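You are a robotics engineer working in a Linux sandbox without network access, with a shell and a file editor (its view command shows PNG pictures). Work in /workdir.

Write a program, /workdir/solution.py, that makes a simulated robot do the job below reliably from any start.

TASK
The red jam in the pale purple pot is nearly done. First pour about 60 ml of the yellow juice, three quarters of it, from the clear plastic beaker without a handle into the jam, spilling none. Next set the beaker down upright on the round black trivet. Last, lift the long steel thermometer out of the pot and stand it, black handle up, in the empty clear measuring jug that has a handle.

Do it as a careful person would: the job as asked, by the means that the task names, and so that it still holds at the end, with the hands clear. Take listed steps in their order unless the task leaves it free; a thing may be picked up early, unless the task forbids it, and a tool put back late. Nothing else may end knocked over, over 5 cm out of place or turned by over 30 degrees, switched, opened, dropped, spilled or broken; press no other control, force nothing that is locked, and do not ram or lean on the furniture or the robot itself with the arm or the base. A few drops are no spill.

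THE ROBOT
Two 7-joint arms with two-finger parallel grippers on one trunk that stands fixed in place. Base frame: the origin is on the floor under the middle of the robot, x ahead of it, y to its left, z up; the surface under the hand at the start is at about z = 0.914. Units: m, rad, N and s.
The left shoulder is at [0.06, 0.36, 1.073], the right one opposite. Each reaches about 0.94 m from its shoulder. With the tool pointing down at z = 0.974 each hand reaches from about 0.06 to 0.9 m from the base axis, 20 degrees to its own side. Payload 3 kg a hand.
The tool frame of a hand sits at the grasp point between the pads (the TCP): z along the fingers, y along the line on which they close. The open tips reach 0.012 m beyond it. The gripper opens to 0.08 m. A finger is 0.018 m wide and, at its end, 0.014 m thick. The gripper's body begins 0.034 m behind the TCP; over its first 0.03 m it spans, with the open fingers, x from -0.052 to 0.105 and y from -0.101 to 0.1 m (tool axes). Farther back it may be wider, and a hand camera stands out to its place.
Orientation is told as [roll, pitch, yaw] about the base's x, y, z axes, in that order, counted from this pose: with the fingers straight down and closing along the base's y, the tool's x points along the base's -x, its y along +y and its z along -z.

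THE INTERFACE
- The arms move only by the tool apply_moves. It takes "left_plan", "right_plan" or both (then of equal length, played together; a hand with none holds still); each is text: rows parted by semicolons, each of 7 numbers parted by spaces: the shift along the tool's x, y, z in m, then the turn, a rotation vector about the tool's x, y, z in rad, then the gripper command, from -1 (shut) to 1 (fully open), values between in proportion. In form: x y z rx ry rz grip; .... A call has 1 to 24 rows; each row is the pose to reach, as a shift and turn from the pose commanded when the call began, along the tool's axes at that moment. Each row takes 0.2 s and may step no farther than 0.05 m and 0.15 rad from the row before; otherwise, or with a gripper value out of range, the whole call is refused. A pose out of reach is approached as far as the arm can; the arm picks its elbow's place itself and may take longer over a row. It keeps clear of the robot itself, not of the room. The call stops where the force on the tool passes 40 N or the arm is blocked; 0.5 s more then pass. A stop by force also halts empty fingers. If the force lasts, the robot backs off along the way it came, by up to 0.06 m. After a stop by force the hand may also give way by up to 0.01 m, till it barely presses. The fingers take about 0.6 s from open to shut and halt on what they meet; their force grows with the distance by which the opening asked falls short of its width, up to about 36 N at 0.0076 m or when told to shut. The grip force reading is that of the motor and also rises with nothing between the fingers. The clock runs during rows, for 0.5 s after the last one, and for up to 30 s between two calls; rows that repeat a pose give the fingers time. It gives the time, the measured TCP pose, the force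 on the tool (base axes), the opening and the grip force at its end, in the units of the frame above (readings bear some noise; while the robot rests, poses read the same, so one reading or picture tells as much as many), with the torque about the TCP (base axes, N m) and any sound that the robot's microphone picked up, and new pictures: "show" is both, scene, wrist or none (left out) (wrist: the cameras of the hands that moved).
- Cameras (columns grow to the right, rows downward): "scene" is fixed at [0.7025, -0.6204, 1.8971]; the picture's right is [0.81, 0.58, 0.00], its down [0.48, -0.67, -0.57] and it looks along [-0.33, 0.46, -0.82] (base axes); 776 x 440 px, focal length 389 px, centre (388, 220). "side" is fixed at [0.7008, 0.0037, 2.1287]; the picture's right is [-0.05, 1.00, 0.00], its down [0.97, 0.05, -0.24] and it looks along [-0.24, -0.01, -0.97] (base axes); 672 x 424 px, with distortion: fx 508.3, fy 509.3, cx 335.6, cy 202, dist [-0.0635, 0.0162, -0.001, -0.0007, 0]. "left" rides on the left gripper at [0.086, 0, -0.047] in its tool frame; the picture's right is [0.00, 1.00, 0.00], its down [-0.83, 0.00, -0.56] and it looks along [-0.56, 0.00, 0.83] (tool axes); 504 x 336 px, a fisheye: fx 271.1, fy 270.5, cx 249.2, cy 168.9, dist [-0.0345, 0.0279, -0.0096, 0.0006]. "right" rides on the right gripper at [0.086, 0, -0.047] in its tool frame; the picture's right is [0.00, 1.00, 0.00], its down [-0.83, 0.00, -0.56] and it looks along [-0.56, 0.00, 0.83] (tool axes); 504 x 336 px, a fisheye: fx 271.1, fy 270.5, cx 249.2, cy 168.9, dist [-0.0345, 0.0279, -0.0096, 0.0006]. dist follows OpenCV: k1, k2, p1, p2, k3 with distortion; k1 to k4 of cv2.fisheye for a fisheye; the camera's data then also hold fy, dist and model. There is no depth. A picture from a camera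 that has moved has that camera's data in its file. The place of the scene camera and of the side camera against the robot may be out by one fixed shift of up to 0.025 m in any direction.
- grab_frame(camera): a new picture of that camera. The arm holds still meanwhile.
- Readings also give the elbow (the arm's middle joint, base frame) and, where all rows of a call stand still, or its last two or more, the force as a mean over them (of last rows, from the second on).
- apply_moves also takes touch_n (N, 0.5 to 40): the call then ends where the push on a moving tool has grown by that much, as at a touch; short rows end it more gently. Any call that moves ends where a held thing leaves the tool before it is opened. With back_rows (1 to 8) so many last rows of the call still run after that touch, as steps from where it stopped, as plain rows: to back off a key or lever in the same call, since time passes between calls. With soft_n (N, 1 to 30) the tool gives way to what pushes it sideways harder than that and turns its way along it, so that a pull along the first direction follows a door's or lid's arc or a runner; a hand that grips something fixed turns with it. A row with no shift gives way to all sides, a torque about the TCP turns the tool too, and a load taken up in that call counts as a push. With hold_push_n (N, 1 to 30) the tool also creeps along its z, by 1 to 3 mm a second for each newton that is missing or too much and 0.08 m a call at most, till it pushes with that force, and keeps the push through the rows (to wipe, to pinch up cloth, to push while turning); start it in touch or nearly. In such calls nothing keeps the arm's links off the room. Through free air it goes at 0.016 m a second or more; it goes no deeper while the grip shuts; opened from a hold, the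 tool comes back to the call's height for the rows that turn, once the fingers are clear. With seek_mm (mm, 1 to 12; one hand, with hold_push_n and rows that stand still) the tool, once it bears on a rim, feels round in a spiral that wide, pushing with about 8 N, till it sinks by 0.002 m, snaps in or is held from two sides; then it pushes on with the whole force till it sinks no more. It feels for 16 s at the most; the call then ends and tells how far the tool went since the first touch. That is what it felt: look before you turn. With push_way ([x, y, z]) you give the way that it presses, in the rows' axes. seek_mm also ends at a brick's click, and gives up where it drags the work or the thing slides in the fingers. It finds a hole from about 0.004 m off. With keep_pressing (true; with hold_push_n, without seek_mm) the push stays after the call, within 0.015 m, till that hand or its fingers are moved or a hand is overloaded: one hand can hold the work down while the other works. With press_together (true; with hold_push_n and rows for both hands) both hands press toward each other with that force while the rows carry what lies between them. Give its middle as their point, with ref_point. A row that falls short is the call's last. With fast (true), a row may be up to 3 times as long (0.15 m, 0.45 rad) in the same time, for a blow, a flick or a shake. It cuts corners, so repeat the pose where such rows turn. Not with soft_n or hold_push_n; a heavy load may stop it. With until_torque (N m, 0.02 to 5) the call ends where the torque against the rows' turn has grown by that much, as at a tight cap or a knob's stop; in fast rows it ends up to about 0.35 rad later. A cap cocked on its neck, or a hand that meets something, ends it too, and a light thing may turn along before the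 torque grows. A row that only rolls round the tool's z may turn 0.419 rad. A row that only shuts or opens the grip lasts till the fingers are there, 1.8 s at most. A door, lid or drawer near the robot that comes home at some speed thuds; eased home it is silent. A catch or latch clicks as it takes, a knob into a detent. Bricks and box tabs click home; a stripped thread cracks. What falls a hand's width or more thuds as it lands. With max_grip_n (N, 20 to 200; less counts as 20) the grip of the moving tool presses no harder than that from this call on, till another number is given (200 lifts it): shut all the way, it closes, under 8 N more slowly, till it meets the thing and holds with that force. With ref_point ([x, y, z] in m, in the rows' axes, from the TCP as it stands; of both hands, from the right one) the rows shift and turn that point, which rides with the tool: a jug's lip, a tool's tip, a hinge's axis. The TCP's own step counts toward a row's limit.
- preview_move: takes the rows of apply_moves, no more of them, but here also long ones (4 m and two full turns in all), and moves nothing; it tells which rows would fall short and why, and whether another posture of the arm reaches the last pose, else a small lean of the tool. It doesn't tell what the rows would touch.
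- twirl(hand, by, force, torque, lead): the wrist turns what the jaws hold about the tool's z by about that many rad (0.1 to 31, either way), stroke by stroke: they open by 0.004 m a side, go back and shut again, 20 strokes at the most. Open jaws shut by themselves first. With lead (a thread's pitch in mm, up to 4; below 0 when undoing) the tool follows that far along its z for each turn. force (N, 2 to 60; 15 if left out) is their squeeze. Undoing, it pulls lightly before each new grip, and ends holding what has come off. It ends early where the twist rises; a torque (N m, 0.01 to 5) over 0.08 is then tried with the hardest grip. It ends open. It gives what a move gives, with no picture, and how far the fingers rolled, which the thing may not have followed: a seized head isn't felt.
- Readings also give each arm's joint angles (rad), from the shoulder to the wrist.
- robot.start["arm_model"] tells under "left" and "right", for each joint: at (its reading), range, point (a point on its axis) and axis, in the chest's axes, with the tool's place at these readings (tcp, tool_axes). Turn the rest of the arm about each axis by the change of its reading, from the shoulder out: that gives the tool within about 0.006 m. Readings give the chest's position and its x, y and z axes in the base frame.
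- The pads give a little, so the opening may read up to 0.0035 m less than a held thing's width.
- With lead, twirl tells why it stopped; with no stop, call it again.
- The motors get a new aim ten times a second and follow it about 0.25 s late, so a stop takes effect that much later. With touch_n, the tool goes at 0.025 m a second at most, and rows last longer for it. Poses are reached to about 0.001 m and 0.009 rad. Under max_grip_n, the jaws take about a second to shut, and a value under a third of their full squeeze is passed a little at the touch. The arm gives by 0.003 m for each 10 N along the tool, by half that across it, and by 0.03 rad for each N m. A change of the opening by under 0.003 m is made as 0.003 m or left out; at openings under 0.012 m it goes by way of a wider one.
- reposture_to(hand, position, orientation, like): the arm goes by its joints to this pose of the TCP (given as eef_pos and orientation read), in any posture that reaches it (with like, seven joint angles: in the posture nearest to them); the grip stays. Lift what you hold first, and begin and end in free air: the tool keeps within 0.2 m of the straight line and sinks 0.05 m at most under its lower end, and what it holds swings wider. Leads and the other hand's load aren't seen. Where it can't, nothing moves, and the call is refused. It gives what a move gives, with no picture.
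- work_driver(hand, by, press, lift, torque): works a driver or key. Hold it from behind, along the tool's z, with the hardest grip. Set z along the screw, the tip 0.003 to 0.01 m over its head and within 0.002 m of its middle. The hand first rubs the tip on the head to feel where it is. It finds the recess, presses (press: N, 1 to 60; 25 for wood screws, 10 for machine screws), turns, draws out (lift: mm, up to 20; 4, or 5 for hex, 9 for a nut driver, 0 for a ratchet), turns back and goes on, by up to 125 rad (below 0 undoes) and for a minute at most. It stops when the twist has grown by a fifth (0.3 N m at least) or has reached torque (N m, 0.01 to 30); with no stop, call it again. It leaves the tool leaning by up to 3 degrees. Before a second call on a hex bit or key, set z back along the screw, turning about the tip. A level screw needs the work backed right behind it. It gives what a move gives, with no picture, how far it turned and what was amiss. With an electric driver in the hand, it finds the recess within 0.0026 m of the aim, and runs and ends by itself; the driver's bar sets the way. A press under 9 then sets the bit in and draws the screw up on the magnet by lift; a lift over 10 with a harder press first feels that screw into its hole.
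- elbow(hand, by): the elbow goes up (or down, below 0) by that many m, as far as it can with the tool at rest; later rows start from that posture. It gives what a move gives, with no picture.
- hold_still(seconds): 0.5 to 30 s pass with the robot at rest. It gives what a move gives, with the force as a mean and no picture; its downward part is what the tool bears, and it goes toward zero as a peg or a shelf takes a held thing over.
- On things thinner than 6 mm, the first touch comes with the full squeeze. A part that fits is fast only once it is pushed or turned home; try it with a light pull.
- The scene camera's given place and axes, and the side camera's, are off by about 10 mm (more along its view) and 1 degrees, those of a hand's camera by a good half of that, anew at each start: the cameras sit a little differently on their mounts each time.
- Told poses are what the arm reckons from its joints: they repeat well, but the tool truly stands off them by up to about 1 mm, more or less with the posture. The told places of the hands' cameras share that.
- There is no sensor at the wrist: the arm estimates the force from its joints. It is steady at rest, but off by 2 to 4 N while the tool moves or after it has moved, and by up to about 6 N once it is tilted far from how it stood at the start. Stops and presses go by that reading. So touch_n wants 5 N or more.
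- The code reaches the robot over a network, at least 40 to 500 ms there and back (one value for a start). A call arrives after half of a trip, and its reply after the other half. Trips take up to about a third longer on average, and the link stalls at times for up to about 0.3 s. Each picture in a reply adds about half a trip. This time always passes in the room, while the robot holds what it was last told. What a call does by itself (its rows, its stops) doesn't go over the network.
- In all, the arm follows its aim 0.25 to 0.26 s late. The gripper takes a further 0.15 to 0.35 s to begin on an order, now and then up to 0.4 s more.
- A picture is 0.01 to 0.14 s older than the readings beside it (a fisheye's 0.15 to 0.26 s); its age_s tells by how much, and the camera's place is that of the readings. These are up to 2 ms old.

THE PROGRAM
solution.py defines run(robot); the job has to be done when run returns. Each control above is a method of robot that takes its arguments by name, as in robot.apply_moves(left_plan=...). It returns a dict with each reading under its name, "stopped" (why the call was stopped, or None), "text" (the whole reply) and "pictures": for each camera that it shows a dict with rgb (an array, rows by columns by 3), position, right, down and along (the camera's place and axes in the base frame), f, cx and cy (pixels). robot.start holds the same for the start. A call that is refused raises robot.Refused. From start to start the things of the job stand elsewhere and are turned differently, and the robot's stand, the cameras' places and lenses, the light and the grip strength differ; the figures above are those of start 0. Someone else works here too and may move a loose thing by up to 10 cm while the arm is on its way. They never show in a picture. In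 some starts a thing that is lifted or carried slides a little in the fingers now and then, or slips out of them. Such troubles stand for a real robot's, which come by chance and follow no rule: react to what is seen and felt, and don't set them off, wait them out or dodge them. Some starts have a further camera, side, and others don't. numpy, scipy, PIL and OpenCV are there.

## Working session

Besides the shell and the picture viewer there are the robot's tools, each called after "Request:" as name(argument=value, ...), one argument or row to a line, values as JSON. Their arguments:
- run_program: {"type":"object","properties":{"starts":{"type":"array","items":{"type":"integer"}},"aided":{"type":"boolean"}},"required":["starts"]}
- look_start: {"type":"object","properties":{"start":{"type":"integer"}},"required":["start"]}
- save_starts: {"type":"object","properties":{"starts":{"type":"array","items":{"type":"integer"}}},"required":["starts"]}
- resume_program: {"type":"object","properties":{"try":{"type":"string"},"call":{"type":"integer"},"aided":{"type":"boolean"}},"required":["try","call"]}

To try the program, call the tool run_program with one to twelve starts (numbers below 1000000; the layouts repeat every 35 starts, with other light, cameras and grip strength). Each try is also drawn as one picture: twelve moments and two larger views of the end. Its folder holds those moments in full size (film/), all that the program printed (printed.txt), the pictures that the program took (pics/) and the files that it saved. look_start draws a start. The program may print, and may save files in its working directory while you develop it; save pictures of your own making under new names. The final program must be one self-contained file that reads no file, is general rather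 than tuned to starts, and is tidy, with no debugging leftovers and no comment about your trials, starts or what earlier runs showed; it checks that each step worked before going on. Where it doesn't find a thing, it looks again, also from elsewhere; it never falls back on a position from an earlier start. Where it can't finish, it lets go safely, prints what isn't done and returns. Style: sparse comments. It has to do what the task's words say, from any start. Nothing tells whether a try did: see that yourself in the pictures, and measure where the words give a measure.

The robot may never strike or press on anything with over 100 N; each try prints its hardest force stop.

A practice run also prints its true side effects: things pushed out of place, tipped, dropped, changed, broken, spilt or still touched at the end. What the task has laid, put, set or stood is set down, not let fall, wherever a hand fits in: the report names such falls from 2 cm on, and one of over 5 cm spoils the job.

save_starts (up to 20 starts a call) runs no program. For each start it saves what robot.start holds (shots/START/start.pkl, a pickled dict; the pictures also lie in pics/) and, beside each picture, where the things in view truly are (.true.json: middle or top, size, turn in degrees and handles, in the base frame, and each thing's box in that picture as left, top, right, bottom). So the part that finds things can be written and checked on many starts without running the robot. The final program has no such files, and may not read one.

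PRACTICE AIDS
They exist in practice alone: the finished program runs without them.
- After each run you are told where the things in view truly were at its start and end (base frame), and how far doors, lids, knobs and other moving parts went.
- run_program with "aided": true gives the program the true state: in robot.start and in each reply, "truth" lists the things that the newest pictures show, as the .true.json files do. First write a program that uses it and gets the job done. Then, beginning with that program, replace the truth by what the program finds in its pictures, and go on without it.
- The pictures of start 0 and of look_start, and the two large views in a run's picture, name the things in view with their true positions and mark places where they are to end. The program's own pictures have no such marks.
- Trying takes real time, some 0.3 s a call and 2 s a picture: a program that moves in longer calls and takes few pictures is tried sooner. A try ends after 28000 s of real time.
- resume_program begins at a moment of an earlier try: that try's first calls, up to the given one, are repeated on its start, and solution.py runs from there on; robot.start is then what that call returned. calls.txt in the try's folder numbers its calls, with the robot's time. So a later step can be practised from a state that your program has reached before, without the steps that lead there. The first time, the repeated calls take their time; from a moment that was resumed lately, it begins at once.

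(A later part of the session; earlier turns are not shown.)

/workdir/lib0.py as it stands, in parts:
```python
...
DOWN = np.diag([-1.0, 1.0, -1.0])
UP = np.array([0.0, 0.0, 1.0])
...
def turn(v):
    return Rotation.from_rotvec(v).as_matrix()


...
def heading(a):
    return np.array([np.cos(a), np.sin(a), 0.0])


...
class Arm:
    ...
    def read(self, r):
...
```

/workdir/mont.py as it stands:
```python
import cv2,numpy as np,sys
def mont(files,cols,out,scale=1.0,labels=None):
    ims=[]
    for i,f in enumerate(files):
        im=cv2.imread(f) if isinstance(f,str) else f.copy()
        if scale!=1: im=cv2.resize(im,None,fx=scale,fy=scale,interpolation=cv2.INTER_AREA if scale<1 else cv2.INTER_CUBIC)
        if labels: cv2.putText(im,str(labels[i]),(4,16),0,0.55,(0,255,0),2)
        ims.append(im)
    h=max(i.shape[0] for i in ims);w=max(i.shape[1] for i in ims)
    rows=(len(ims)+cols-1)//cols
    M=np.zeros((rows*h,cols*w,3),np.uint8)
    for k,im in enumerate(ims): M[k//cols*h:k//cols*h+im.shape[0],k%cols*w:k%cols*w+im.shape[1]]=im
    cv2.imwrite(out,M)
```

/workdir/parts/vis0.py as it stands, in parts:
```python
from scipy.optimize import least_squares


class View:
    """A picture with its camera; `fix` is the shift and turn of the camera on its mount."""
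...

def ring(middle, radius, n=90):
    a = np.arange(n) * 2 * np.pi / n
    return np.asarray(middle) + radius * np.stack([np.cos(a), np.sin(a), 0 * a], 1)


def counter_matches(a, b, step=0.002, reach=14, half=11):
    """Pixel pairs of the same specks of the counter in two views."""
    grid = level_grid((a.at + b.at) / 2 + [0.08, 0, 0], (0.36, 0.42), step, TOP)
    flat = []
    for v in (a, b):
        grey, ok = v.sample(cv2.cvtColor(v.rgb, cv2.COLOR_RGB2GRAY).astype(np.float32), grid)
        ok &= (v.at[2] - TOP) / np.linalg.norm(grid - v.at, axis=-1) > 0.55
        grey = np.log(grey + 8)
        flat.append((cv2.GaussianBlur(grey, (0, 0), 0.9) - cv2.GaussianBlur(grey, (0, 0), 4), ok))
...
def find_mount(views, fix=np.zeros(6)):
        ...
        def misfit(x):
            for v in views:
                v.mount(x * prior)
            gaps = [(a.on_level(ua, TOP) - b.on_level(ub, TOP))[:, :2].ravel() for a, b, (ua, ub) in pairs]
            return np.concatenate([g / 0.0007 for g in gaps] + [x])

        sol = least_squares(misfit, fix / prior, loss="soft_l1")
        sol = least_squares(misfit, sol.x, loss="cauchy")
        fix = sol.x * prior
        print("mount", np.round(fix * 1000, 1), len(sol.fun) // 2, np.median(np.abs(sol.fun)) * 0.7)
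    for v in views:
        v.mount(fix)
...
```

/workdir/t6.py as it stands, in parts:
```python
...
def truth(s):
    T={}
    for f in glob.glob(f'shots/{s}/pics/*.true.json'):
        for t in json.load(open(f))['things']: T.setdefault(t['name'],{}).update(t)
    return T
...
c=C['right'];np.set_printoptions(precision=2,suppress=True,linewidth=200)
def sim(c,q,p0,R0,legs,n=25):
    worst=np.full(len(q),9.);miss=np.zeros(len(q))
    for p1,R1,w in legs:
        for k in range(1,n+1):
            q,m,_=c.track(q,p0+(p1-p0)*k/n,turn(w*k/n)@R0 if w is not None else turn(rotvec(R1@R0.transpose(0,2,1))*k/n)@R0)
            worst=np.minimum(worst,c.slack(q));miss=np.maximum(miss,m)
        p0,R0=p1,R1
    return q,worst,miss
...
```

Request:
run_program(
  starts=[0,22],
  aided=true,
)

```text
start 0: the program ran to its end; ended at 59 s after 44 calls; force stops 0; side effects: none; picture: runs/007_start0/film.png
truly, at the start (base frame, m): measuring beaker middle [0.409, 0.172, 0.965], turned -84.0 degrees; jam pot middle [0.549, -0.129, 0.975], turned 3.0 degrees; trivet top [0.448, 0.469, 0.932], turned -57.0 degrees; jam thermometer middle [0.586, 0.004, 1.08], turned -16.0 degrees; measuring jug top [0.501, -0.487, 0.918], turned -166.0 degrees; dotted spatula middle [0.448, -0.166, 1.015], turned 111.0 degrees; thermometer clip middle [0.59, 0.004, 1.024], turned to -7.7 degrees (shut -19.0, open 25.0)
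truly, at the end (base frame, m): measuring beaker middle [0.409, 0.172, 0.965], turned -84.0 degrees; jam pot middle [0.549, -0.129, 0.975], turned 3.0 degrees; trivet top [0.448, 0.469, 0.932], turned -57.0 degrees; jam thermometer middle [0.442, -0.465, 1.082], turned -84.0 degrees; measuring jug top [0.486, -0.462, 0.918], turned -148.0 degrees; thermometer clip middle [0.459, -0.461, 1.03], turned to -19.0 degrees (shut -19.0, open 25.0); measuring jug middle [0.473, -0.47, 0.986], turned -148.0 degrees; trivet middle [0.448, 0.469, 0.923], turned -57.0 degrees; dotted spatula middle [0.448, -0.166, 1.015], turned 111.0 degrees; strawberry middle [0.65, -0.415, 0.929], turned 111.0 degrees
truly, parts that move: thermometer clip turns from -19 (shut) to 25 (open) degrees: -7.7 at the start, -19 to -7.1 on the way, -19 at the end; dial turns from 0 (shut) to 355 (open) degrees: 0 at the start, 0 to 0 on the way, 0 at the end
pre [ 0.5867 -0.0102  1.276 ] 0.08 [-0.8 -0.2  0.9] [([0.586, 0.004, 1.08], -16.0, 8, [0.917, 1.244])]
at [0.5945 0.0186 1.201 ] 0.08 [ 0.6 -0.1  0.6] [([0.586, 0.005, 1.08], -16.0, 9, [0.917, 1.244])]
shut [0.5957 0.0194 1.2007] 0.0465 [ 2.2 -1.2  0.4] [([0.586, 0.005, 1.081], -16.0, 9, [0.917, 1.245])]
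lift3 [0.5963 0.0233 1.2313] 0.041 [1.2 0.2 0.8] [([0.571, 0.011, 1.115], -11.0, 12, [0.948, 1.282])]
lift6 [0.5971 0.027  1.2607] 0.041 [ 0.1 -1.4 -0.2] [([0.571, 0.014, 1.145], -11.0, 12, [0.978, 1.311])]
out [ 0.5606 -0.0904  1.36  ] 0.0408 [-0.4  1.4 -0.4] [([0.539, -0.088, 1.243], -10.0, 8, [1.076, 1.409])]
over [ 0.4885 -0.4873  1.3759] 0.0408 [-1.8 -0.7 -0.9] [([0.486, -0.466, 1.258], -84.0, 8, [1.091, 1.425])]
in [ 0.4892 -0.4866  1.224 ] 0.0408 [-1.2 -2.1  0.6] [([0.483, -0.465, 1.106], -84.0, 8, [0.939, 1.274])]
lean [ 0.4207 -0.4867  1.2031] 0.0408 [ 1.1 -1.6 -1. ] [([0.443, -0.465, 1.087], -82.0, 13, [0.922, 1.253])]
STOP right stopped in row 6 (right hand): the force on the tool changed by as much as was asked; the commanded pose now lies on the row's line, as far along as the tool got [ 0.4197 -0.487   1.1978] [ 0.4199313  -0.487       1.18801943]
down [ 0.4197 -0.487   1.1978] 0.0408 [ 1.1 -0.6  0.8] [([0.442, -0.465, 1.083], -82.0, 14, [0.917, 1.248])]
open [ 0.4197 -0.4869  1.1978] 0.0798 [ 0.6 -0.2 -0.2] [([0.442, -0.465, 1.082], -84.0, 14, [0.917, 1.248])]
off [ 0.3639 -0.4877  1.2557] 0.0798 [-0.5 -0.6  0.6] [([0.442, -0.465, 1.082], -84.0, 14, [0.917, 1.248])]
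later [ 0.3639 -0.4877  1.2557] 0.0798 [-0.5 -0.6  0.6] [([0.442, -0.465, 1.082], -84.0, 14, [0.917, 1.248])]

start 22: the program ran to its end; ended at 57 s after 44 calls; force stops 0; side effects: thermometer is still touched; picture: runs/007_start22/film.png
truly, at the start (base frame, m): measuring beaker middle [0.419, 0.215, 0.965], turned 91.0 degrees; jam pot middle [0.499, -0.053, 0.975], turned -173.0 degrees; trivet top [0.392, 0.46, 0.932], turned 65.0 degrees; jam thermometer middle [0.472, -0.189, 1.08], turned 168.0 degrees; measuring jug top [0.386, -0.368, 0.918], turned 111.0 degrees; thermometer clip middle [0.468, -0.189, 1.024], turned to -7.7 degrees (shut -19.0, open 25.0); dotted spatula middle [0.597, -0.009, 1.015], turned -65.0 degrees; measuring jug middle [0.381, -0.354, 0.986], turned 111.0 degrees; jar lid middle [0.745, 0.18, 0.994], turned -80.0 degrees
truly, at the end (base frame, m): measuring beaker middle [0.419, 0.215, 0.965], turned 91.0 degrees; jam pot middle [0.499, -0.053, 0.975], turned -173.0 degrees; trivet top [0.392, 0.46, 0.932], turned 65.0 degrees; jam thermometer middle [0.452, -0.389, 1.156], turned 71.0 degrees; measuring jug top [0.386, -0.373, 0.918], turned 116.0 degrees; thermometer clip middle [0.431, -0.388, 1.105], turned to -19.0 degrees (shut -19.0, open 25.0); measuring jug middle [0.379, -0.36, 0.986], turned 116.0 degrees; strawberry middle [0.6, -0.415, 0.929], turned 111.0 degrees; strawberry middle [0.61, -0.32, 0.929], turned -90.0 degrees; strawberry middle [0.65, -0.37, 0.93], turned -23.0 degrees; trivet middle [0.392, 0.46, 0.923], turned 65.0 degrees; bruised strawberry middle [0.66, -0.457, 0.927], turned -113.0 degrees; strawberry middle [0.7, -0.405, 0.93], turned 178.0 degrees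; strawberry middle [0.69, -0.336, 0.927], turned 46.0 degrees; dish cloth middle [0.645, -0.57, 0.917], its own corners [[0.566, -0.496, 0.915], [0.566, -0.503, 0.917], [0.57, -0.502, 0.918], [0.574, -0.499, 0.92]], 26% lying open
truly, parts that move: thermometer clip turns from -19 (shut) to 25 (open) degrees: -7.7 at the start, -19 to -7.7 on the way, -19 at the end
pre [ 0.462  -0.2149  1.2795] 0.08 [0.7 0.2 0.4] [([0.472, -0.189, 1.08], 168.0, 8, [0.917, 1.244])]
STOP right stopped in row 17 (right hand): the force on the tool changed by as much as was asked; the commanded pose now lies on the row's line, as far along as the tool got [ 0.4648 -0.2056  1.2081] [ 0.46455725 -0.20477644  1.2008127 ]
at [ 0.4648 -0.2056  1.2081] 0.08 [ 0.9 -0.7  1. ] [([0.472, -0.189, 1.08], 168.0, 8, [0.917, 1.244])]
shut [ 0.4641 -0.2056  1.2075] 0.0504 [-1.5 -0.5  1.7] [([0.471, -0.189, 1.081], 167.0, 9, [0.917, 1.245])]
lift3 [ 0.4628 -0.2088  1.2308] 0.0503 [-1.8  2.  -1.5] [([0.471, -0.192, 1.105], 167.0, 9, [0.94, 1.269])]
lift6 [ 0.4629 -0.2129  1.2602] 0.0499 [-0.8  1.   0.2] [([0.472, -0.196, 1.134], 167.0, 9, [0.969, 1.299])]
out [ 0.4892 -0.0918  1.3595] 0.0499 [-0.3 -1.8  0.3] [([0.496, -0.093, 1.232], 167.0, 3, [1.066, 1.397])]
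over [ 0.3973 -0.3686  1.3744] 0.0498 [0.5 0.3 0.4] [([0.398, -0.375, 1.247], 90.0, 3, [1.082, 1.413])]
in [ 0.398  -0.3682  1.2235] 0.0496 [-0.1  0.3  0. ] [([0.399, -0.376, 1.096], 90.0, 3, [0.931, 1.262])]
lean [ 0.4671 -0.3673  1.2052] 0.0495 [-0.3  0.6  4.7] [([0.436, -0.376, 1.082], 90.0, 14, [0.918, 1.245])]
STOP right stopped in row 3 (right hand): the force on the tool changed by as much as was asked; the commanded pose now lies on the row's line, as far along as the tool got [ 0.4667 -0.3673  1.2041] [ 0.4670687  -0.368       1.18801943]
down [ 0.4667 -0.3673  1.2041] 0.0493 [-0.7  0.6  0.4] [([0.435, -0.376, 1.082], 90.0, 15, [0.919, 1.245])]
open [ 0.4672 -0.3682  1.2041] 0.08 [-0.7  0.  -0.4] [([0.429, -0.387, 1.08], 80.0, 18, [0.917, 1.243])]
off [ 0.4859 -0.3678  1.2819] 0.08 [-0.9 -2.3 -0.1] [([0.452, -0.389, 1.156], 71.0, 19, [0.992, 1.321])]
later [ 0.4859 -0.3678  1.2819] 0.08 [-0.9 -2.3 -0.1] [([0.452, -0.389, 1.156], 71.0, 19, [0.992, 1.321])]
```

```bash
cd /workdir; python3 -c "
from mont import *
import glob
f=sorted(glob.glob('runs/007_start0/pics/*_right.png'));g=sorted(glob.glob('runs/007_start22/pics/*_right.png'))
mont([f[i] for i in (1,3,4,7)]+[g[i] for i in (1,3,7,12)],4,'v/a.png',1,['pre','shut','lift','over','pre','shut','over','off'])
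"
```

```text
(no output)
```

View /workdir/v/a.png

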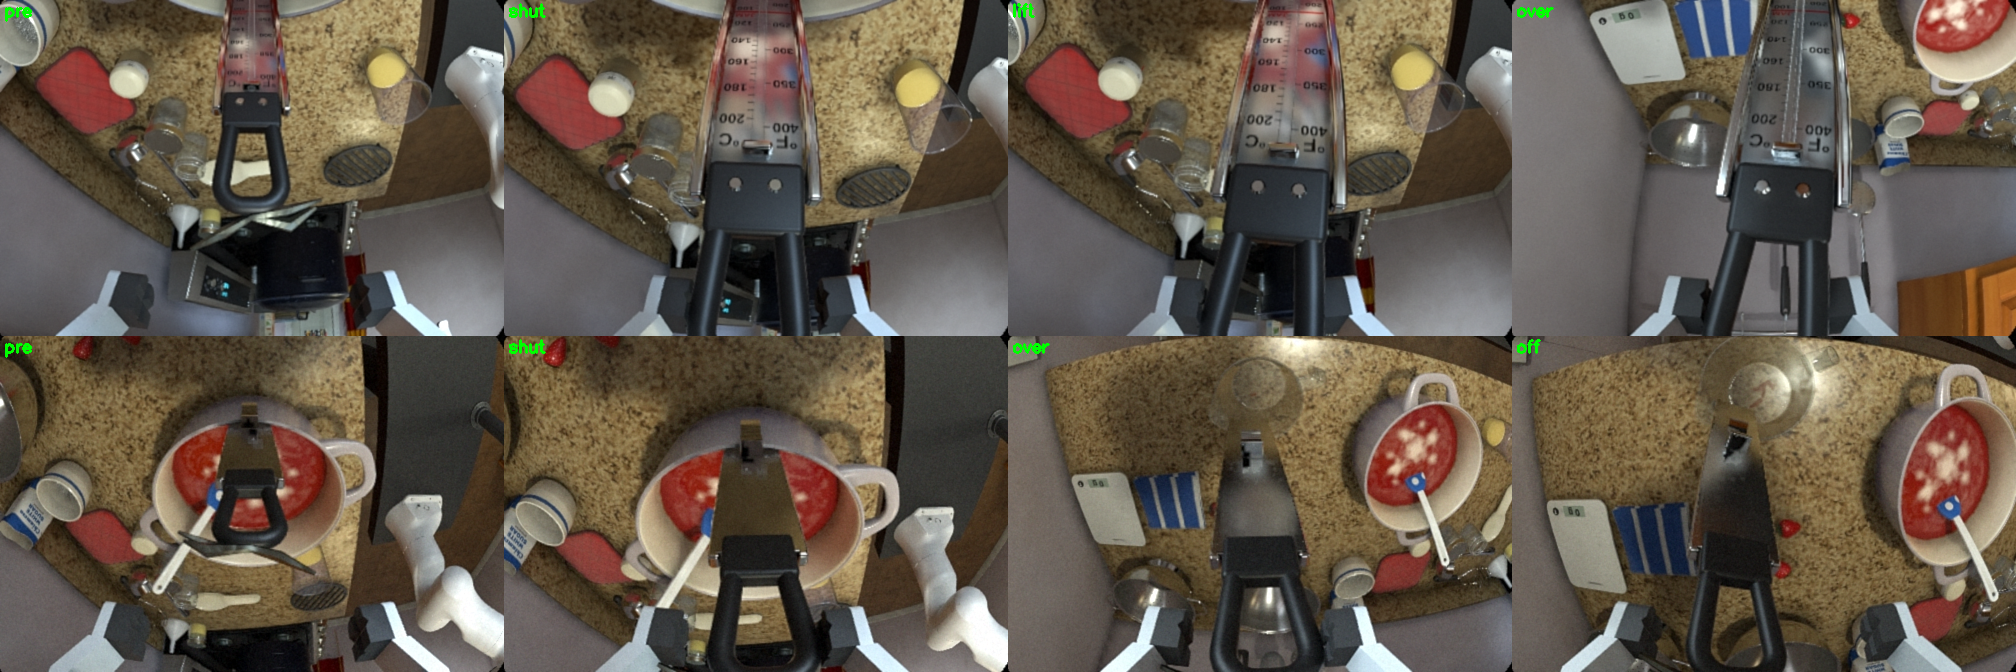

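```bash
cd /workdir
cat > t7.py <<'E'
exec(open('t6.py').read().split('for s in range(35)')[0])
for s in range(35):
    T=truth(s);th=T['jam thermometer'];pot=np.array(T['jam pot']['centre'])
    yaw=np.radians(th['yaw']);t=np.radians(8);wx=heading(yaw);out=heading(yaw+np.pi/2);up=UP*np.cos(t)+out*np.sin(t);n=np.cross(up,wx)
    g=np.array(th['centre'])-0.0105*wx+0.12*up
    res=[]
    for top in (1,-1):
      for gam in (10,25,40,55,70):
        best=-1
        for wrap in (0,1):
          az=yaw+(np.pi if top>0 else 0); az=az%(2*np.pi)-wrap*2*np.pi
          G=np.radians(gam)
          R1=turn(UP*az)@DOWN
          z=-up*np.cos(G)+wx*np.sin(G);x=top*(wx*np.cos(G)+up*np.sin(G));R2=np.stack([x,np.cross(z,x),z],1)
          pc=pot.copy();pc[2]=1.36;pc+=out*0.04
          R3=turn(np.cross(UP,out)*-t)@R2
          legs=[(np.array([[.42,-.2,1.3]]),R1[None],(UP*az)[None]),((g-.06*z)[None],R2[None],None),(g[None],R2[None],None),((g+.06*up)[None],R2[None],None),(pc[None],R3[None],None)]
          q,w,m=sim(c,c.q0[None],c.tcp[None],c.tool[None],legs,10)
          if m[0]<.01: best=max(best,w[0])
        res.append('%5.2f'%best if best>0.02 else '  -  ')
    print('%2d %4d'%(s,int((th['yaw']+270)%360-180)),' '.join(res))
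E
python3 t7.py | sort -k2 -n
```

```text
23 -127  0.61  0.65  0.69  0.71  0.73  0.59  0.63  0.67  0.69  0.71
14 -117  0.75  0.76  0.71  0.72  0.75  0.74  0.76  0.70  0.71  0.67
18 -112  0.56  0.35  0.19  0.19  0.33  0.56  0.34  0.16  0.16  0.32
22 -102  0.65  0.37   -     -    0.06  0.65  0.36   -     -    0.05
27 -101  0.75  0.80  0.72  0.70  0.61  0.74  0.80  0.71  0.65  0.53
13  -20  0.43   -     -     -     -     -     -     -     -     -  
20  -20  0.12   -     -     -     -     -     -     -     -     -  
 8  -19  0.10   -     -     -     -     -     -     -     -     -  
 7  -17  0.70  0.34   -     -     -     -     -     -     -     -  
 3  -16  0.59   -     -     -     -     -     -     -     -     -  
10  -16  0.21   -     -     -     -     -     -     -     -     -  
17  -11  0.61  0.21   -     -     -     -     -     -     -     -  
 4  -10   -     -     -     -     -     -     -     -     -     -  
21   -4  0.38   -     -     -     -     -     -     -     -     -  
 [ 0.47695771  0.44003328  1.01557546]]
[[ 0.59271409 -0.1740358   1.17420869]
 6   42   -     -     -    0.09  0.37   -     -     -    0.07  0.23
29   50   -     -     -    0.38  0.58   -     -     -    0.36  0.32
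19   53  0.36  0.48  0.61  0.74  0.87  0.34  0.39  0.32  0.26  0.20
32   62  0.16  0.51  0.73  0.90  1.03  0.14  0.50  0.55  0.42  0.29
 1   63  0.66  0.81  0.95  1.05  0.99  0.65  0.59  0.47  0.34  0.22
 5   68   -    0.29  0.59  0.79  0.94   -    0.26  0.57  0.45  0.32
16   69  0.77  1.00  1.08  0.99  0.88  0.77  0.93  0.76  0.55  0.32
12   71  0.16  0.53  0.75  0.91  1.00  0.14  0.51  0.56  0.42  0.29
 2   73  1.08  1.01  0.90  0.81  0.69  0.96  0.88  0.76  0.63  0.49
 0   74  0.52  0.81  1.02  1.03  0.93  0.51  0.80  0.75  0.54  0.32
15   74  0.49  0.75  0.94  1.03  0.95  0.48  0.74  0.63  0.46  0.29
24   76  0.39  0.73  0.96  1.04  0.94  0.38  0.72  0.76  0.55  0.33
 9   77  0.12  0.55  0.79  0.96  0.97  0.09  0.53  0.64  0.47  0.32
26   79  0.78  1.01  1.05  0.95  0.84  0.78  0.94  0.78  0.57  0.34
28   83  0.96  1.07  0.99  0.88  0.76  0.95  0.91  0.78  0.63  0.50
33  150   -     -    0.15  0.15  0.15  0.48  0.88  0.69  0.51  0.17
34  151  0.14  0.14  0.14  0.14   -    0.74  0.54  0.36  0.18   -  
11  159  0.03  0.03  0.03   -     -    0.50  0.33  0.16   -     -  
31  161   -     -     -     -     -    0.60  0.42  0.25  0.10   -  
25  165   -     -     -     -     -    0.72  0.54  0.38  0.22  0.09
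30  165   -     -     -     -     -    0.59  0.42  0.27  0.13   -  
```

```bash
cd /workdir; cat > parts/a_base.py <<'E'
import cv2
import numpy as np
from scipy.optimize import brentq, least_squares
from scipy.spatial.transform import Rotation

TOP = 0.914
UP = np.array([0.0, 0.0, 1.0])
DOWN = np.diag([-1.0, 1.0, -1.0])
DEG = np.pi / 180
CAMERA_AT = np.array([0.086, 0.0, -0.047])
CAMERA_AXES = np.array([[0.0, -0.82703, -0.56216], [1.0, 0.0, 0.0], [0.0, -0.56216, 0.82703]])


class Trouble(Exception):
    """A step did not work."""


def unit(v):
    v = np.asarray(v, float)
    return v / np.linalg.norm(v, axis=-1, keepdims=True)


def turn(v):
    v = np.array(v, float)
    return Rotation.from_rotvec(v.reshape(-1, 3)).as_matrix().reshape(v.shape + (3,))


def rotvec(R):
    return Rotation.from_matrix(R).as_rotvec()


def heading(a):
    return np.stack([np.cos(a), np.sin(a), 0 * np.asarray(a, float)], -1)


def bearing(v):
    return np.arctan2(v[..., 1], v[..., 0])


def wrap(a):
    return (a + np.pi) % (2 * np.pi) - np.pi


def at_height(p, z):
    return np.array([p[0], p[1], z])


def apart(a, b):
    return np.hypot(a[0] - b[0], a[1] - b[1])


def ring(middle, radius, n=90):
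    return np.asarray(middle) + radius * heading(np.arange(n) * 2 * np.pi / n)


def facing(yaw):
    return turn(UP * yaw) @ DOWN


def view_pose(target, distance, yaw, dip):
    """The hand's pose that has its camera look at the target."""
    along = heading(yaw * DEG) * np.cos(dip * DEG) - UP * np.sin(dip * DEG)
    right = heading((yaw + 90) * DEG)
    R = np.stack([right, np.cross(along, right), along], 1) @ CAMERA_AXES.T
    return target - distance * along - R @ CAMERA_AT, R
E
cat > parts/d_motion.py <<'E'


class Chain:
    """Kinematics of one arm, for many postures at once."""

    def __init__(self, model, chest):
        self.q0 = np.array(model["at"])
        self.low, self.high = np.array(model["range"]).T
        self.point = P = np.array(model["point"]) + chest
        self.axis = A = unit(model["axis"])
        self.tcp = np.array(model["tcp"]) + chest
        self.tool = Rotation.from_matrix(np.array(model["tool_axes"]).T).as_matrix()
        self.cross = [np.cross(np.eye(3), a) for a in A]
        back = np.sign((P[3] - P[4]) @ A[4]) * A[4]
        balls = [(2, P[2], 0.08), (2, (P[1] + P[2]) / 2, 0.075), (3, P[3], 0.09)]
        balls += [(4, P[4] + back * s, 0.065) for s in (0.08, 0.16, 0.24, 0.32)]
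        balls += [(4, P[4] + back * s + A[5] * k, 0.055) for s in (0, 0.08, 0.16) for k in (-0.07, 0.07)]
        balls += [(5, P[5], 0.065), (5, (P[5] + self.tcp - 0.21 * self.tool[:, 2]) / 2, 0.065)]
        self.links, self.radii = [b[:2] for b in balls], np.array([b[2] for b in balls])

    def forward(self, q):
        R, t = np.tile(np.eye(3), (len(q), 1, 1)), np.zeros((len(q), 3))
        frames, points, axes = [], [], []
        for i, K in enumerate(self.cross):
            points.append(R @ self.point[i] + t)
            axes.append(R @ self.axis[i])
            a = (q[:, i] - self.q0[i])[:, None, None]
            R = R @ (np.eye(3) + np.sin(a) * K + (1 - np.cos(a)) * (K @ K))
            t = points[-1] - R @ self.point[i]
            frames.append((R, t))
        p, axes = R @ self.tcp + t, np.stack(axes, 2)
        J = np.concatenate([np.cross(axes, p[:, :, None] - np.stack(points, 2), axis=1), 0.25 * axes], 1)
        return p, R @ self.tool, J, frames

    def body(self, frames):
        return np.stack([frames[i][0] @ c + frames[i][1] for i, c in self.links], 1)

    def track(self, q, p, R, rounds=3):
        """Moves the postures q on to nearby poses; gives the postures, the misses and the links' balls."""
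        for k in range(rounds + 1):
            at, axes, J, frames = self.forward(q)
            miss = np.concatenate([p - at, 0.25 * rotvec(R @ axes.transpose(0, 2, 1))], 1)
            if k == rounds:
                return q, np.linalg.norm(miss, axis=1), self.body(frames)
            inverse = J.transpose(0, 2, 1) @ np.linalg.inv(J @ J.transpose(0, 2, 1) + 2e-4 * np.eye(6))
            away = 0.15 * (np.maximum(self.low + 0.3 - q, 0) - np.maximum(q - self.high + 0.3, 0))
            step = away + (inverse @ (miss - (J @ away[..., None])[..., 0])[..., None])[..., 0]
            q = np.clip(q + np.clip(step, -0.3, 0.3), self.low, self.high)

    def slack(self, q):
        return np.minimum(np.minimum(q - self.low, self.high - q).min(-1), q[..., 3] - 0.55)


class Room:
    """What the arms keep clear of: drums (middle of the top, radius), rods (two ends, radius), counter and cupboard."""

    def __init__(self):
        self.edge = 0.24
        self.drums, self.rods = {}, {}

    def gap(self, points, radii, skip=()):
        x, y, z = np.moveaxis(points, -1, 0)
        gaps = np.maximum(z - TOP, self.edge - 0.04 - x)
        gaps = np.minimum(gaps, np.maximum(self.edge + CUPBOARD_BACK - x, TOP + CUPBOARD_UP - z))
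        gaps = np.minimum(gaps, SIDE_LIMIT - np.abs(y))
        for name, (top, radius) in self.drums.items():
            if name not in skip:
                out, over = np.hypot(x - top[0], y - top[1]) - radius, z - top[2]
                gaps = np.minimum(gaps, np.hypot(np.maximum(out, 0), np.maximum(over, 0)) + np.minimum(np.maximum(out, over), 0))
        for name, (a, b, radius) in self.rods.items():
            if name not in skip:
                s = np.clip((points - a) @ (b - a) / ((b - a) @ (b - a) + 1e-9), 0, 1)
                gaps = np.minimum(gaps, np.linalg.norm(points - a - s[..., None] * (b - a), axis=-1) - radius)
        return (gaps - radii).min(-1)


def yaw_and_lean(R):
    """Splits an orientation into a turn about the vertical and a lean in the turned frame."""
    x, y, z, w = Rotation.from_matrix(R @ DOWN).as_quat()
    yaw = 2 * np.arctan2(z, w)
    return yaw, rotvec(turn(-UP * yaw) @ R @ DOWN)


def between(a, b, s):
    """Poses on the straight way from a to b."""
    s = np.asarray(s)[:, None]
    return a[0] + (b[0] - a[0]) * s, turn(rotvec(b[1] @ a[1].T) * s) @ a[1]


class Arm:
    def __init__(self, robot, side, room):
        self.robot, self.side, self.room = robot, side, room
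        self.sign = 1 if side == "left" else -1
        self.chain = Chain(robot.start["arm_model"][side], np.array(robot.start["chest position"]))
        self.fix, self.grip, self.load, self.other = np.zeros(6), 1.0, [], None
        self.read(robot.start)
        self.p, self.R = self.at, self.axes

    def read(self, reply):
        self.reply = reply
        self.at = np.array(reply[self.side + "_eef_pos"], float)
        self.axes = Rotation.from_euler("xyz", reply[self.side + "_orientation"]).as_matrix() @ DOWN
        self.width = reply[self.side + "_grip_width"]
        self.joints = np.array(reply[self.side + "_joint angles"], float)

    def hand(self):
        """Balls (x, y, z, radius) that cover the hand and its load, in the tool frame."""
        balls = [(0, y, -0.064, 0.033) for y in (-0.075, -0.045, -0.015, 0.015, 0.045, 0.075)]
        balls += [(-0.028, 0, -0.062, 0.03), (0.087, 0, -0.053, 0.026), (0.06, 0, -0.09, 0.025)]
        balls += [(0, 0, -0.125, 0.062), (0, 0, -0.17, 0.056), (0, 0, -0.225, 0.058)]
        for s in (-1, 1):
            balls += [(0, s * (self.width / 2 + 0.007), 0.002, 0.012), (0, s * (self.width / 2 + 0.015), -0.02, 0.014)]
        return np.array(balls + self.load)

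    def note_other(self):
        other = self.other
        elbow, wrist = other.chain.body(other.chain.forward(other.joints[None])[3])[0][[2, -2]]
        palm, camera = (other.at + other.axes @ c for c in ([0, 0, -0.06], CAMERA_AT))
        self.room.rods.update(forearm=(elbow, wrist, 0.12), wrist=(wrist, palm, 0.11), camera=(palm, camera, 0.04))

    def hand_gap(self, p, R, skip=()):
        balls = self.hand()
        return self.room.gap(p[..., None, :] + np.einsum("...ij,kj->...ki", R, balls[:, :3]), balls[:, 3], skip)

    def ways(self, goal, n):
        """Candidate ways from here to the goal pose, n poses each."""
        a, b = self.p, goal[0]
        shoulder = self.chain.point[0]
        (yaw0, lean0), (yaw1, lean1) = yaw_and_lean(self.R), yaw_and_lean(goal[1])
        swing = bearing(b - shoulder) - bearing(a - shoulder)
        spins = wrap(yaw1 - yaw0) + np.array([0, -2 * np.pi, 2 * np.pi])
        middle = (self.chain.low[6] + self.chain.high[6]) / 2
        off = np.abs(self.joints[6] + self.sign * (spins - swing) - middle)
        spins = spins[off < max(3.4, off.min() + 0.01)]
        across = heading(bearing(b - a) + np.pi / 2)
        corners = [(a + (b - a) / 3, a + (b - a) * 2 / 3)]
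        for z in sorted({max(a[2], b[2], h) for h in (0, 1.2, 1.28, 1.36, 1.42)}):
            c, d = at_height(a, z), at_height(b, z)
            corners += [(c, d)] + [(c, (c + d) / 2 + across * s) for s in (-0.2, -0.1, 0.1, 0.2) if z < 1.3]
            corners += [(c - [0.12, 0, 0], d - [0.12, 0, 0]), ((c + d) / 2, d)]
        corners += [((a + b) / 2 + across * s, b - goal[1][:, 2] * 0.1) for s in (-0.15, 0, 0.15)]
        s = np.arange(1, n + 1) / n
        for spin in spins:
            for begin, end in ((0, 1), (0.25, 0.75), (0, 0.5), (0.5, 1)):
                t = np.clip((s - begin) / (end - begin), 0, 1)[:, None]
                R = turn(UP * (yaw0 + spin * t)) @ turn(lean0 + (lean1 - lean0) * t) @ DOWN
                for c, d in corners:
                    points = np.array([a, c, d, b])
                    run = np.r_[0, np.cumsum(np.linalg.norm(np.diff(points, axis=0), axis=1) + 0.01)]
                    p = np.stack([np.interp(s * run[-1], run, points[:, k]) for k in range(3)], 1)
                    yield p, R, run[-1] + 0.08 * abs(spin) + 0.03 * (end - begin < 1)

    def choose(self, options, costs=None, near=(), least=0.008, keep=24):
        """The best of the options, each a list of poses: a free way to the first, then straight on through the rest.
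        Things named in `near` may be touched after the first pose. Gives its number and the way to its first pose."""
        self.note_other()
        costs = np.zeros(len(options)) if costs is None else np.array(costs, float)

        def crowding(gap):
            return np.where(gap < least, 100 - 100 * gap, 0) + 250 * np.maximum(0.045 - gap, 0) ** 2

        tails = []
        for poses in options:
            legs = [between(a, b, [0.25, 0.5, 0.75, 1]) for a, b in zip(poses[:1] + poses, poses)]
            tails.append([np.concatenate(part)[3:] for part in zip(*legs)])
        tail_p, tail_R = (np.array(part) for part in zip(*tails))
        costs = costs + crowding(self.hand_gap(tail_p, tail_R, near).min(1))
        n, picks = 24, []
        ease = np.maximum(least + 0.03 - self.hand_gap(self.p, self.R), 0) * np.maximum(1 - np.arange(n) / 5, 0)
        for i in np.argsort(costs)[:keep]:
            p, R, cost = (np.array(part) for part in zip(*self.ways(options[i][0], n)))
            cost = cost + costs[i] + crowding((self.hand_gap(p, R) + ease).min(1))
            picks += [(i, np.r_[p[k], tail_p[i]], np.r_[R[k], tail_R[i]], cost[k]) for k in np.argsort(cost)[:max(12, 300 // len(options))]]
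        index, p, R, cost = (np.array(part) for part in zip(*picks))
        q, slack, miss, gap = np.tile(self.joints, (len(p), 1)), 9.0, 0.0, 9.0
        for k in range(p.shape[1]):
            q, off, body = self.chain.track(q, p[:, k], R[:, k])
            settle = max(1 - k / 6, 0)
            slack, miss = np.minimum(slack, self.chain.slack(q) + 0.3 * settle), np.maximum(miss, off)
            gap = np.minimum(gap, self.room.gap(body, self.chain.radii) + 0.05 * settle)
        cost = cost + crowding(gap - 0.005) + 100 * (miss > 0.008) + 5 * np.maximum(0.4 - slack, 0) ** 2 + 2 * (slack < 0.06)
        for k in np.argsort(cost)[:25]:
            if cost[k] < 50 and self.reaches(p[k], R[k]):
                return index[k], list(zip(p[k, :n], R[k, :n]))
        raise Trouble("the %s arm has no free way" % self.side)

    def rows(self, poses):
        rows = [np.r_[self.R.T @ (p - self.p), rotvec(self.R.T @ R), self.grip] for p, R in poses]
        return {self.side + "_plan": "; ".join(" ".join("%.5f" % v for v in row) for row in rows)}

    def reaches(self, p, R):
        some = np.unique(np.linspace(1, len(p) - 1, 24).round().astype(int))
        try:
            return "fall short" not in self.robot.preview_move(**self.rows(zip(p[some], R[some])))["text"]
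        except self.robot.Refused:
            return False

    def follow(self, poses, step=0.04, spin=0.13, **options):
        """Goes through the poses, easing in and out; tells whether the hand got to the end."""
        poses = [(self.p, self.R)] + list(poses)
        effort = [max(np.linalg.norm(b[0] - a[0]) / step, np.linalg.norm(rotvec(b[1] @ a[1].T)) / spin) + 1e-6
                  for a, b in zip(poses, poses[1:])]
        run = np.r_[0, np.cumsum(effort)]
        rows, share = [], 0.0
        while share < run[-1] - 1e-9:
            share = min(run[-1], share + min(1.0, 0.4 + 0.5 * share, 0.4 + 0.4 * (run[-1] - share)))
            k = min(np.searchsorted(run, share) - 1, len(effort) - 1)
            p, R = between(poses[k], poses[k + 1], [(share - run[k]) / effort[k]])
            rows.append((p[0], R[0]))
        for part in np.array_split(np.arange(len(rows)), -(-len(rows) // 23)):
            self.read(self.robot.apply_moves(**self.rows([rows[i] for i in part]), **options))
            self.p, self.R = rows[part[-1]]
            if self.reply["stopped"] or "out of reach" in self.reply["text"] or np.linalg.norm(self.at - self.p) > 0.015:
                self.p, self.R = self.at, self.axes
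                return False
        return True

    def go(self, p, R=None, **options):
        return self.follow([(p, self.R if R is None else R)], **options)

    def travel(self, options, costs=None, step=0.04, **limits):
        """Goes to the first pose of the best option and gives that option's number."""
        for _ in range(3):
            held = self.width
            i, way = self.choose(options, costs, **limits)
            if self.follow(way, step):
                return i
            if self.load and self.width < held / 2:
                break
        raise Trouble("the %s arm was stopped on its way" % self.side)

    def jaws(self, width):
        self.grip = float(np.clip(width / 0.04 - 1, -1, 1))
        self.read(self.robot.apply_moves(**self.rows([(self.p, self.R)])))

    def rest(self, seconds):
        self.read(self.robot.hold_still(seconds=seconds))

    def look(self):
        self.rest(0.5)
        return View(self.robot.grab_frame(camera=self.side)["pictures"][self.side], self.fix)
E
cat > parts/consts.py <<'E'

POUR_ML = 60.0
CUPBOARD_BACK, CUPBOARD_UP, SIDE_LIMIT = 0.41, 0.465, 0.79
POT_RADIUS, POT_RIM, POT_REACH, JAM_LEVEL = 0.137, TOP + 0.122, 0.186, TOP + 0.055
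BEAKER_HEIGHT, BEAKER_FLOOR, BEAKER_BORE, BEAKER_FLARE, BEAKER_WALL = 0.102, 0.003, 0.0315, 0.105, 0.002
TRIVET_RADIUS, TRIVET_TOP = 0.09, TOP + 0.018
JUG_FOOT, JUG_MOUTH, JUG_HEIGHT, JUG_FLOOR = 0.048, 0.06, 0.145, 0.004
PINCH_HEIGHT = 0.083
E
sed -n '/^class View/,/^def level_grid/p' parts/vis0.py | sed '$d' > /tmp/view.txt
python3 - <<'E'
s=open('/workdir/parts/vis0.py').read()
s=s.replace("from scipy.optimize import least_squares\n","")
a=s.index("def ring(");b=s.index("def counter_matches")
s=s[:a]+s[b:]
s=s.replace("""            return np.concatenate([g / 0.0007 for g in gaps] + [x])

        sol = least_squares(misfit, fix / prior, loss="soft_l1")
        sol = least_squares(misfit, sol.x, loss="cauchy")
        fix = sol.x * prior
        print("mount", np.round(fix * 1000, 1), len(sol.fun) // 2, np.median(np.abs(sol.fun)) * 0.7)
""","""            return np.r_[softened(np.concatenate(gaps + [[]]) / (0.00014 * reach)) * 0.5, x]

        fix = least_squares(misfit, fix / prior).x * prior
""")
s=s.replace("def counter_matches","""def softened(errors):
    return np.sign(errors) * np.sqrt(np.log1p(errors * errors))


def counter_matches""")
open('/workdir/parts/b_view.py','w').write(s)
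E
cat > parts/job_aided.py <<'E'

import json
LOG = []


def beaker_radius(height):
    return BEAKER_BORE + BEAKER_FLARE * (height - BEAKER_FLOOR)


def pinch_pose(foot, way, sign):
    out, slant = heading(way), np.arctan(BEAKER_FLARE)
    z = -(UP * np.cos(slant) + out * np.sin(slant))
    y = sign * (out * np.cos(slant) - UP * np.sin(slant))
    return foot + out * (beaker_radius(PINCH_HEIGHT) + BEAKER_WALL / 2) + UP * PINCH_HEIGHT, np.stack([np.cross(y, z), y, z], 1)


class Job:
    def __init__(self, robot):
        self.robot, self.room = robot, Room()
        self.L, self.R = Arm(robot, "left", self.room), Arm(robot, "right", self.room)
        self.L.other, self.R.other = self.R, self.L
        self.T = {}
        self.note(robot.start)
        grab, moves = robot.grab_frame, robot.apply_moves

    def note(self, r):
        for t in r.get("truth", []):
            old = self.T.setdefault(t["name"], {})
            for k in ("centre", "top"):
                if k in t and k in old and t["name"] in ("trivet", "measuring jug", "jam pot") + (() if self.L.load else ("measuring beaker",)) and np.linalg.norm(np.subtract(t[k], old[k])) > 0.01:
                    print("MOVED", t["name"], old[k], t[k], "t", self.t(), self.L.at, self.R.at)
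            old.update(t)

    def t(self):
        return max(self.L.reply["t"], self.R.reply["t"])

    def look(self, arm, tag):
        arm.rest(0.5)
        r = self.robot.grab_frame(camera=arm.side)
        self.note(r)
        LOG.append(dict(tag=tag, side=arm.side, t=self.t(), p=arm.at.tolist(), R=arm.axes.tolist(), q=arm.joints.tolist(), width=arm.width, truth=json.loads(json.dumps(self.T))))
        json.dump(LOG, open("log.json", "w"))
        return r

    def update(self):
        T, room = self.T, self.room
        self.pot = at_height(T["jam pot"]["centre"], POT_RIM)
        room.drums["pot"] = (self.pot, POT_REACH)
        th = T["jam thermometer"]
        yaw, t = th["yaw"] * DEG, th["tilt"] * DEG
        wx, out = heading(yaw), heading(yaw + np.pi / 2)
        up = UP * np.cos(t) + out * np.sin(t)
        self.th = (np.array(th["centre"]) + 0.004 * wx, np.stack([wx, np.cross(up, wx), up], 1))
        room.rods["thermometer"] = (self.th[0] - 0.06 * up, self.th[0] + 0.145 * up, 0.036)
        sp = heading(yaw + np.pi / 2 + 126 * DEG)
        room.rods["spatula"] = (self.pot + sp * 0.135, at_height(self.pot + sp * 0.19, 1.11), 0.02)
        self.beaker = at_height(T["measuring beaker"]["centre"], TOP)
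        self.jug = at_height(T["measuring jug"]["top"], TOP)
        room.drums["jug"] = (self.jug + UP * JUG_HEIGHT, 0.11)
        self.trivet = at_height(T["trivet"]["top"], TRIVET_TOP)

    def survey(self):
        for arm in (self.L, self.R):
            arm.go(np.array([min(arm.p[0], 0.45), arm.p[1], 1.34]))
        self.room.drums["all"] = (np.array([0.5, 0, 1.25]), 2.0)
        for arm in (self.R, self.L):
            s = arm.sign
            for x, y, z, yaw, dip in ((0.45, 0.14, 1.33, 0, 72), (0.42, 0.2, 1.33, 60, 62), (0.44, 0.45, 1.31, 0, 74), (0.42, 0.42, 1.31, -80, 62)):
                R = view_pose(np.zeros(3), 0, s * yaw, dip)[1]
                arm.travel([[(np.array([x, s * y, z]), R)]])
                self.look(arm, "survey")
            arm.travel([[(np.array([0.36, s * 0.52, 1.33]), DOWN)]])
        del self.room.drums["all"]
        self.update()
        for name in ("open canning jar", "jar lid"):
            if name in self.T:
                self.room.edge = self.T[name]["centre"][0] - 0.455

    def pick_beaker(self):
        arm, room = self.L, self.room
        for _ in range(3):
            self.update()
            b = self.beaker
            room.drums["beaker"] = (b + UP * BEAKER_HEIGHT, 0.045)
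            arm.travel([[view_pose(b + UP * 0.03, d, yaw, 86)] for yaw in range(-150, 91, 30) for d in (0.25,)])
            self.look(arm, "beaker top")
            self.update()
            if apart(b, self.beaker) > 0.01:
                continue
            arm.jaws(0.044)
            ways = np.arange(0, 360, 15) * DEG
            options = []
            for way in ways:
                p, R = pinch_pose(b, way, arm.sign)
                options.append([(p - 0.06 * R[:, 2], R), (p, R), (p + UP * 0.06, R)])
            i = arm.travel(options, 0.3 * np.maximum(np.cos(ways), 0), near=("beaker",))
            self.look(arm, "beaker pre")
            self.update()
            if apart(b, self.beaker) > 0.01:
                continue
            p, R = options[i][1]
            arm.go(p, R, step=0.015)
            self.look(arm, "beaker at")
            arm.jaws(0)
            self.foot, self.axis = R.T @ (b - p), R.T @ UP
            arm.go(p + UP * 0.06, step=0.012)
            self.look(arm, "beaker up")
            print("pinch", round(ways[i] / DEG), arm.width, self.T["measuring beaker"], self.t())
            if arm.width > 0.0015:
                del room.drums["beaker"]
                rims = [ring(b + UP * h, beaker_radius(h) - 0.004, 8) for h in (0.008, 0.094)]
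                arm.load = [(*R.T @ (c - p), 0.009) for c in np.vstack(rims)] + [(*R.T @ (b + UP * h - p), 0.038) for h in (0.038, 0.064)]
                return
            arm.jaws(0.044)
            arm.go(arm.p + UP * 0.04)
        raise Trouble("no beaker")

    def pour_pose(self, lip, way, tilt):
        u = heading(way)
        p, R = pinch_pose(np.zeros(3), way + np.pi, self.L.sign)
        Q = turn(np.cross(UP, u) * tilt)
        edge = u * beaker_radius(BEAKER_HEIGHT) + UP * BEAKER_HEIGHT
        sag = BEAKER_HEIGHT * max(np.cos(tilt + 6 * DEG) - np.cos(72 * DEG), 0)
        return lip + UP * sag + Q @ (p - edge), Q @ R

    def pour(self):
        arm = self.L
        self.update()
        plans, costs = [], []
        for way in np.arange(0, 360, 15) * DEG:
            for shift in [np.zeros(3)] + list(ring(np.zeros(3), 0.035, 6)):
                for h in (0.06, 0.085, 0.12):
                    plans.append((self.pot + UP * h + shift, way))
                    costs.append(4 * h + 4 * np.linalg.norm(shift) + 0.1 * (1 - np.cos(way - bearing(arm.chain.point[0] - self.pot))))
        options = [[self.pour_pose(*plan, t * DEG) for t in (45, 65, 85)] for plan in plans]
        i = arm.travel(options, costs, step=0.03, keep=90)
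        lip, way = plans[i]
        print("pour", np.round(lip - self.pot, 3), round(way / DEG), arm.joints, self.t())
        self.look(arm, "tilt45")
        def tilt_to(a, b, spin):
            ok = arm.follow([self.pour_pose(lip, way, t * DEG) for t in np.linspace(a, b, 5)[1:]], 0.03, spin)
            if not ok: print("tilt failed", arm.reply["text"][-300:])
        seq = [45, 54, 60, 64, 70, 74, 77, LAST, 68, 60]
        for a, b in zip(seq, seq[1:]):
            tilt_to(a, b, 0.03)
            if b >= 70: arm.rest(2.0)
            self.look(arm, "tilt%d" % b)
            print(b, self.T["measuring beaker"]["tilt"], end="; ")
        print(arm.joints, arm.width)
        tilt_to(60, 40, 0.08)
        self.lipway = way

    def place_beaker(self):
        arm = self.L
        for _ in range(3):
            self.update()
            tr = self.trivet
            options = []
            for way in np.arange(0, 360, 20) * DEG:
                p, R = pinch_pose(tr, way, arm.sign)
                options.append([(p + UP * 0.07, R), (p + UP * 0.01, R)])
            i = arm.travel(options, step=0.03)
            self.look(arm, "over trivet")
            self.update()
            if apart(tr, self.trivet) < 0.01:
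                break
        p, R = options[i][1]
        arm.go(p, step=0.015)
        arm.go(p - UP * 0.02, step=0.002, touch_n=5)
        print("down", arm.at - p, self.t())
        arm.jaws(0.044)
        arm.load = []
        arm.go(arm.p - 0.07 * R[:, 2], step=0.015)
        self.T["measuring beaker"].pop("centre")
        self.room.drums["beaker"] = (tr + UP * BEAKER_HEIGHT, 0.045)
        arm.travel([[view_pose(tr + UP * 0.03, 0.25, yaw, 86)] for yaw in range(-150, 91, 30)])
        self.look(arm, "beaker placed")
        arm.travel([[(np.array([0.36, 0.5, 1.33]), DOWN)]])

    def thermometer(self):
        arm, room = self.R, self.room
        for _ in range(3):
            self.update()
            jug = self.jug
            arm.travel([[view_pose(jug + UP * 0.07, 0.3, yaw, 86)] for yaw in range(-150, 91, 30)])
            self.look(arm, "jug top")
            self.update()
            if apart(jug, self.jug) < 0.01:
                break
        for _ in range(3):
            self.update()
            c, F = self.th
            wx, n, up = F.T
            az = bearing(n) / DEG
            for side in (-1, 1):
                views = [(a, dip) for a in (side * 25, side * 45, 180 + side * 25, 180 + side * 45) for dip in (30, 45)]
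                arm.travel([[view_pose(c + up * 0.1, 0.24, az + a, dip)] for a, dip in views])
                self.look(arm, "handle")
            self.update()
            if np.linalg.norm(c - self.th[0]) > 0.005:
                continue
            arm.jaws(0.05)
            grasps = [(g, top) for g in (10, 25, 40, 55, 70, -72, -85) for top in (1, -1) if top > 0 or 0 < g < 30]
            options = []
            for g, top in grasps:
                z = -up * np.cos(g * DEG) + wx * np.sin(g * DEG)
                x = top * np.sign(g) * (wx * np.cos(g * DEG) + up * np.sin(g * DEG))
                R = np.stack([x, np.cross(z, x), z], 1)
                p = c - np.sign(g) * 0.0145 * wx + 0.121 * up
                upright = turn(np.cross(up, UP)) @ R
                options.append([(p - 0.075 * z, R), (p, R), (p + 0.055 * up, R), (at_height(p - n * 0.09, 1.355), upright)])
            i = arm.travel(options, [0.002 * abs(g - 30) + 0.1 * (top < 0) for g, top in grasps], near=("thermometer",))
            self.look(arm, "handle pre")
            _, (p, R), lift, out = options[i]
            ok = arm.go(p, R, step=0.005, touch_n=7)
            arm.jaws(0)
            self.look(arm, "handle at")
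            print("grasp", grasps[i], ok, arm.width, np.round(arm.at - p, 4), self.T["jam thermometer"], self.t())
            arm.go(*lift, step=0.008)
            arm.go(*out, step=0.025)
            self.look(arm, "handle out")
            print("out", arm.width, self.T["jam thermometer"])
            if arm.width > 0.004:
                break
        del room.rods["thermometer"]
        local = lambda a, h: R.T @ (c + a * wx + h * up - p)
        arm.load = [(*local(a, h), 0.014) for a in (-0.016, 0.016) for h in np.linspace(-0.152, 0.06, 9)]
        held = R.T @ F
        foot = local(0, -0.1635)
        for _ in range(3):
            self.update()
            jug = self.jug
            options, leans = [], []
            for yaw in np.arange(0, 360, 15) * DEG:
                def pose(foot_at, lean):
                    Rt = turn(UP * yaw) @ turn([lean, 0, 0]) @ held.T
                    return foot_at - Rt @ foot, Rt
                way = -heading(yaw + np.pi / 2)
                options.append([pose(jug + UP * (JUG_HEIGHT + 0.03), 0), pose(jug + UP * 0.06, 0), pose(jug + UP * 0.03 + way * 0.008, 9 * DEG)])
                leans.append(way)
            i = arm.travel(options, [0.5 * abs(w[0]) for w in leans], step=0.03, near=("jug",))
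            self.look(arm, "over jug")
            self.update()
            if apart(jug, self.jug) < 0.01:
                break
        print("over", leans[i], arm.width, self.T["jam thermometer"], self.t())
        self.L.travel([[view_pose(jug + UP * 0.25, d, -90 + a, 25)] for d in (0.4, 0.48, 0.56) for a in (-20, 0, 20)], [d for d in (0, .3, .6) for a in range(3)])
        self.look(self.L, "watch")
        arm.follow(options[i][1:], step=0.02)
        p, R = options[i][2]
        arm.go(p - UP * 0.018, step=0.01)
        arm.go(p - UP * 0.04, step=0.002, touch_n=5)
        self.look(self.L, "watch down")
        print("down", arm.at - p, self.T["jam thermometer"])
        for w in (0.025, 0.04, 0.055, 0.08):
            arm.jaws(w)
        arm.load = []
        arm.go(arm.p + leans[i] * 0.035 - UP * 0.008, step=0.005)
        self.look(self.L, "watch lean")
        arm.go(arm.p - 0.08 * R[:, 2], step=0.01)
        arm.rest(3)
        self.look(self.L, "watch end")
        print("end", self.T["jam thermometer"], self.T["measuring jug"], self.t())


LAST = 79


def run(robot):
    job = Job(robot)
    try:
        job.survey()
        job.pick_beaker()
        job.pour()
        job.place_beaker()
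    except Trouble as e:
        print("TROUBLE", e)
        return
    try:
        job.thermometer()
    except Trouble as e:
        print("TROUBLE", e)
E
cat parts/a_base.py parts/consts.py parts/b_view.py parts/d_motion.py parts/job_aided.py > solution.py; python3 -c "import solution"
```

```text
(no output)
```

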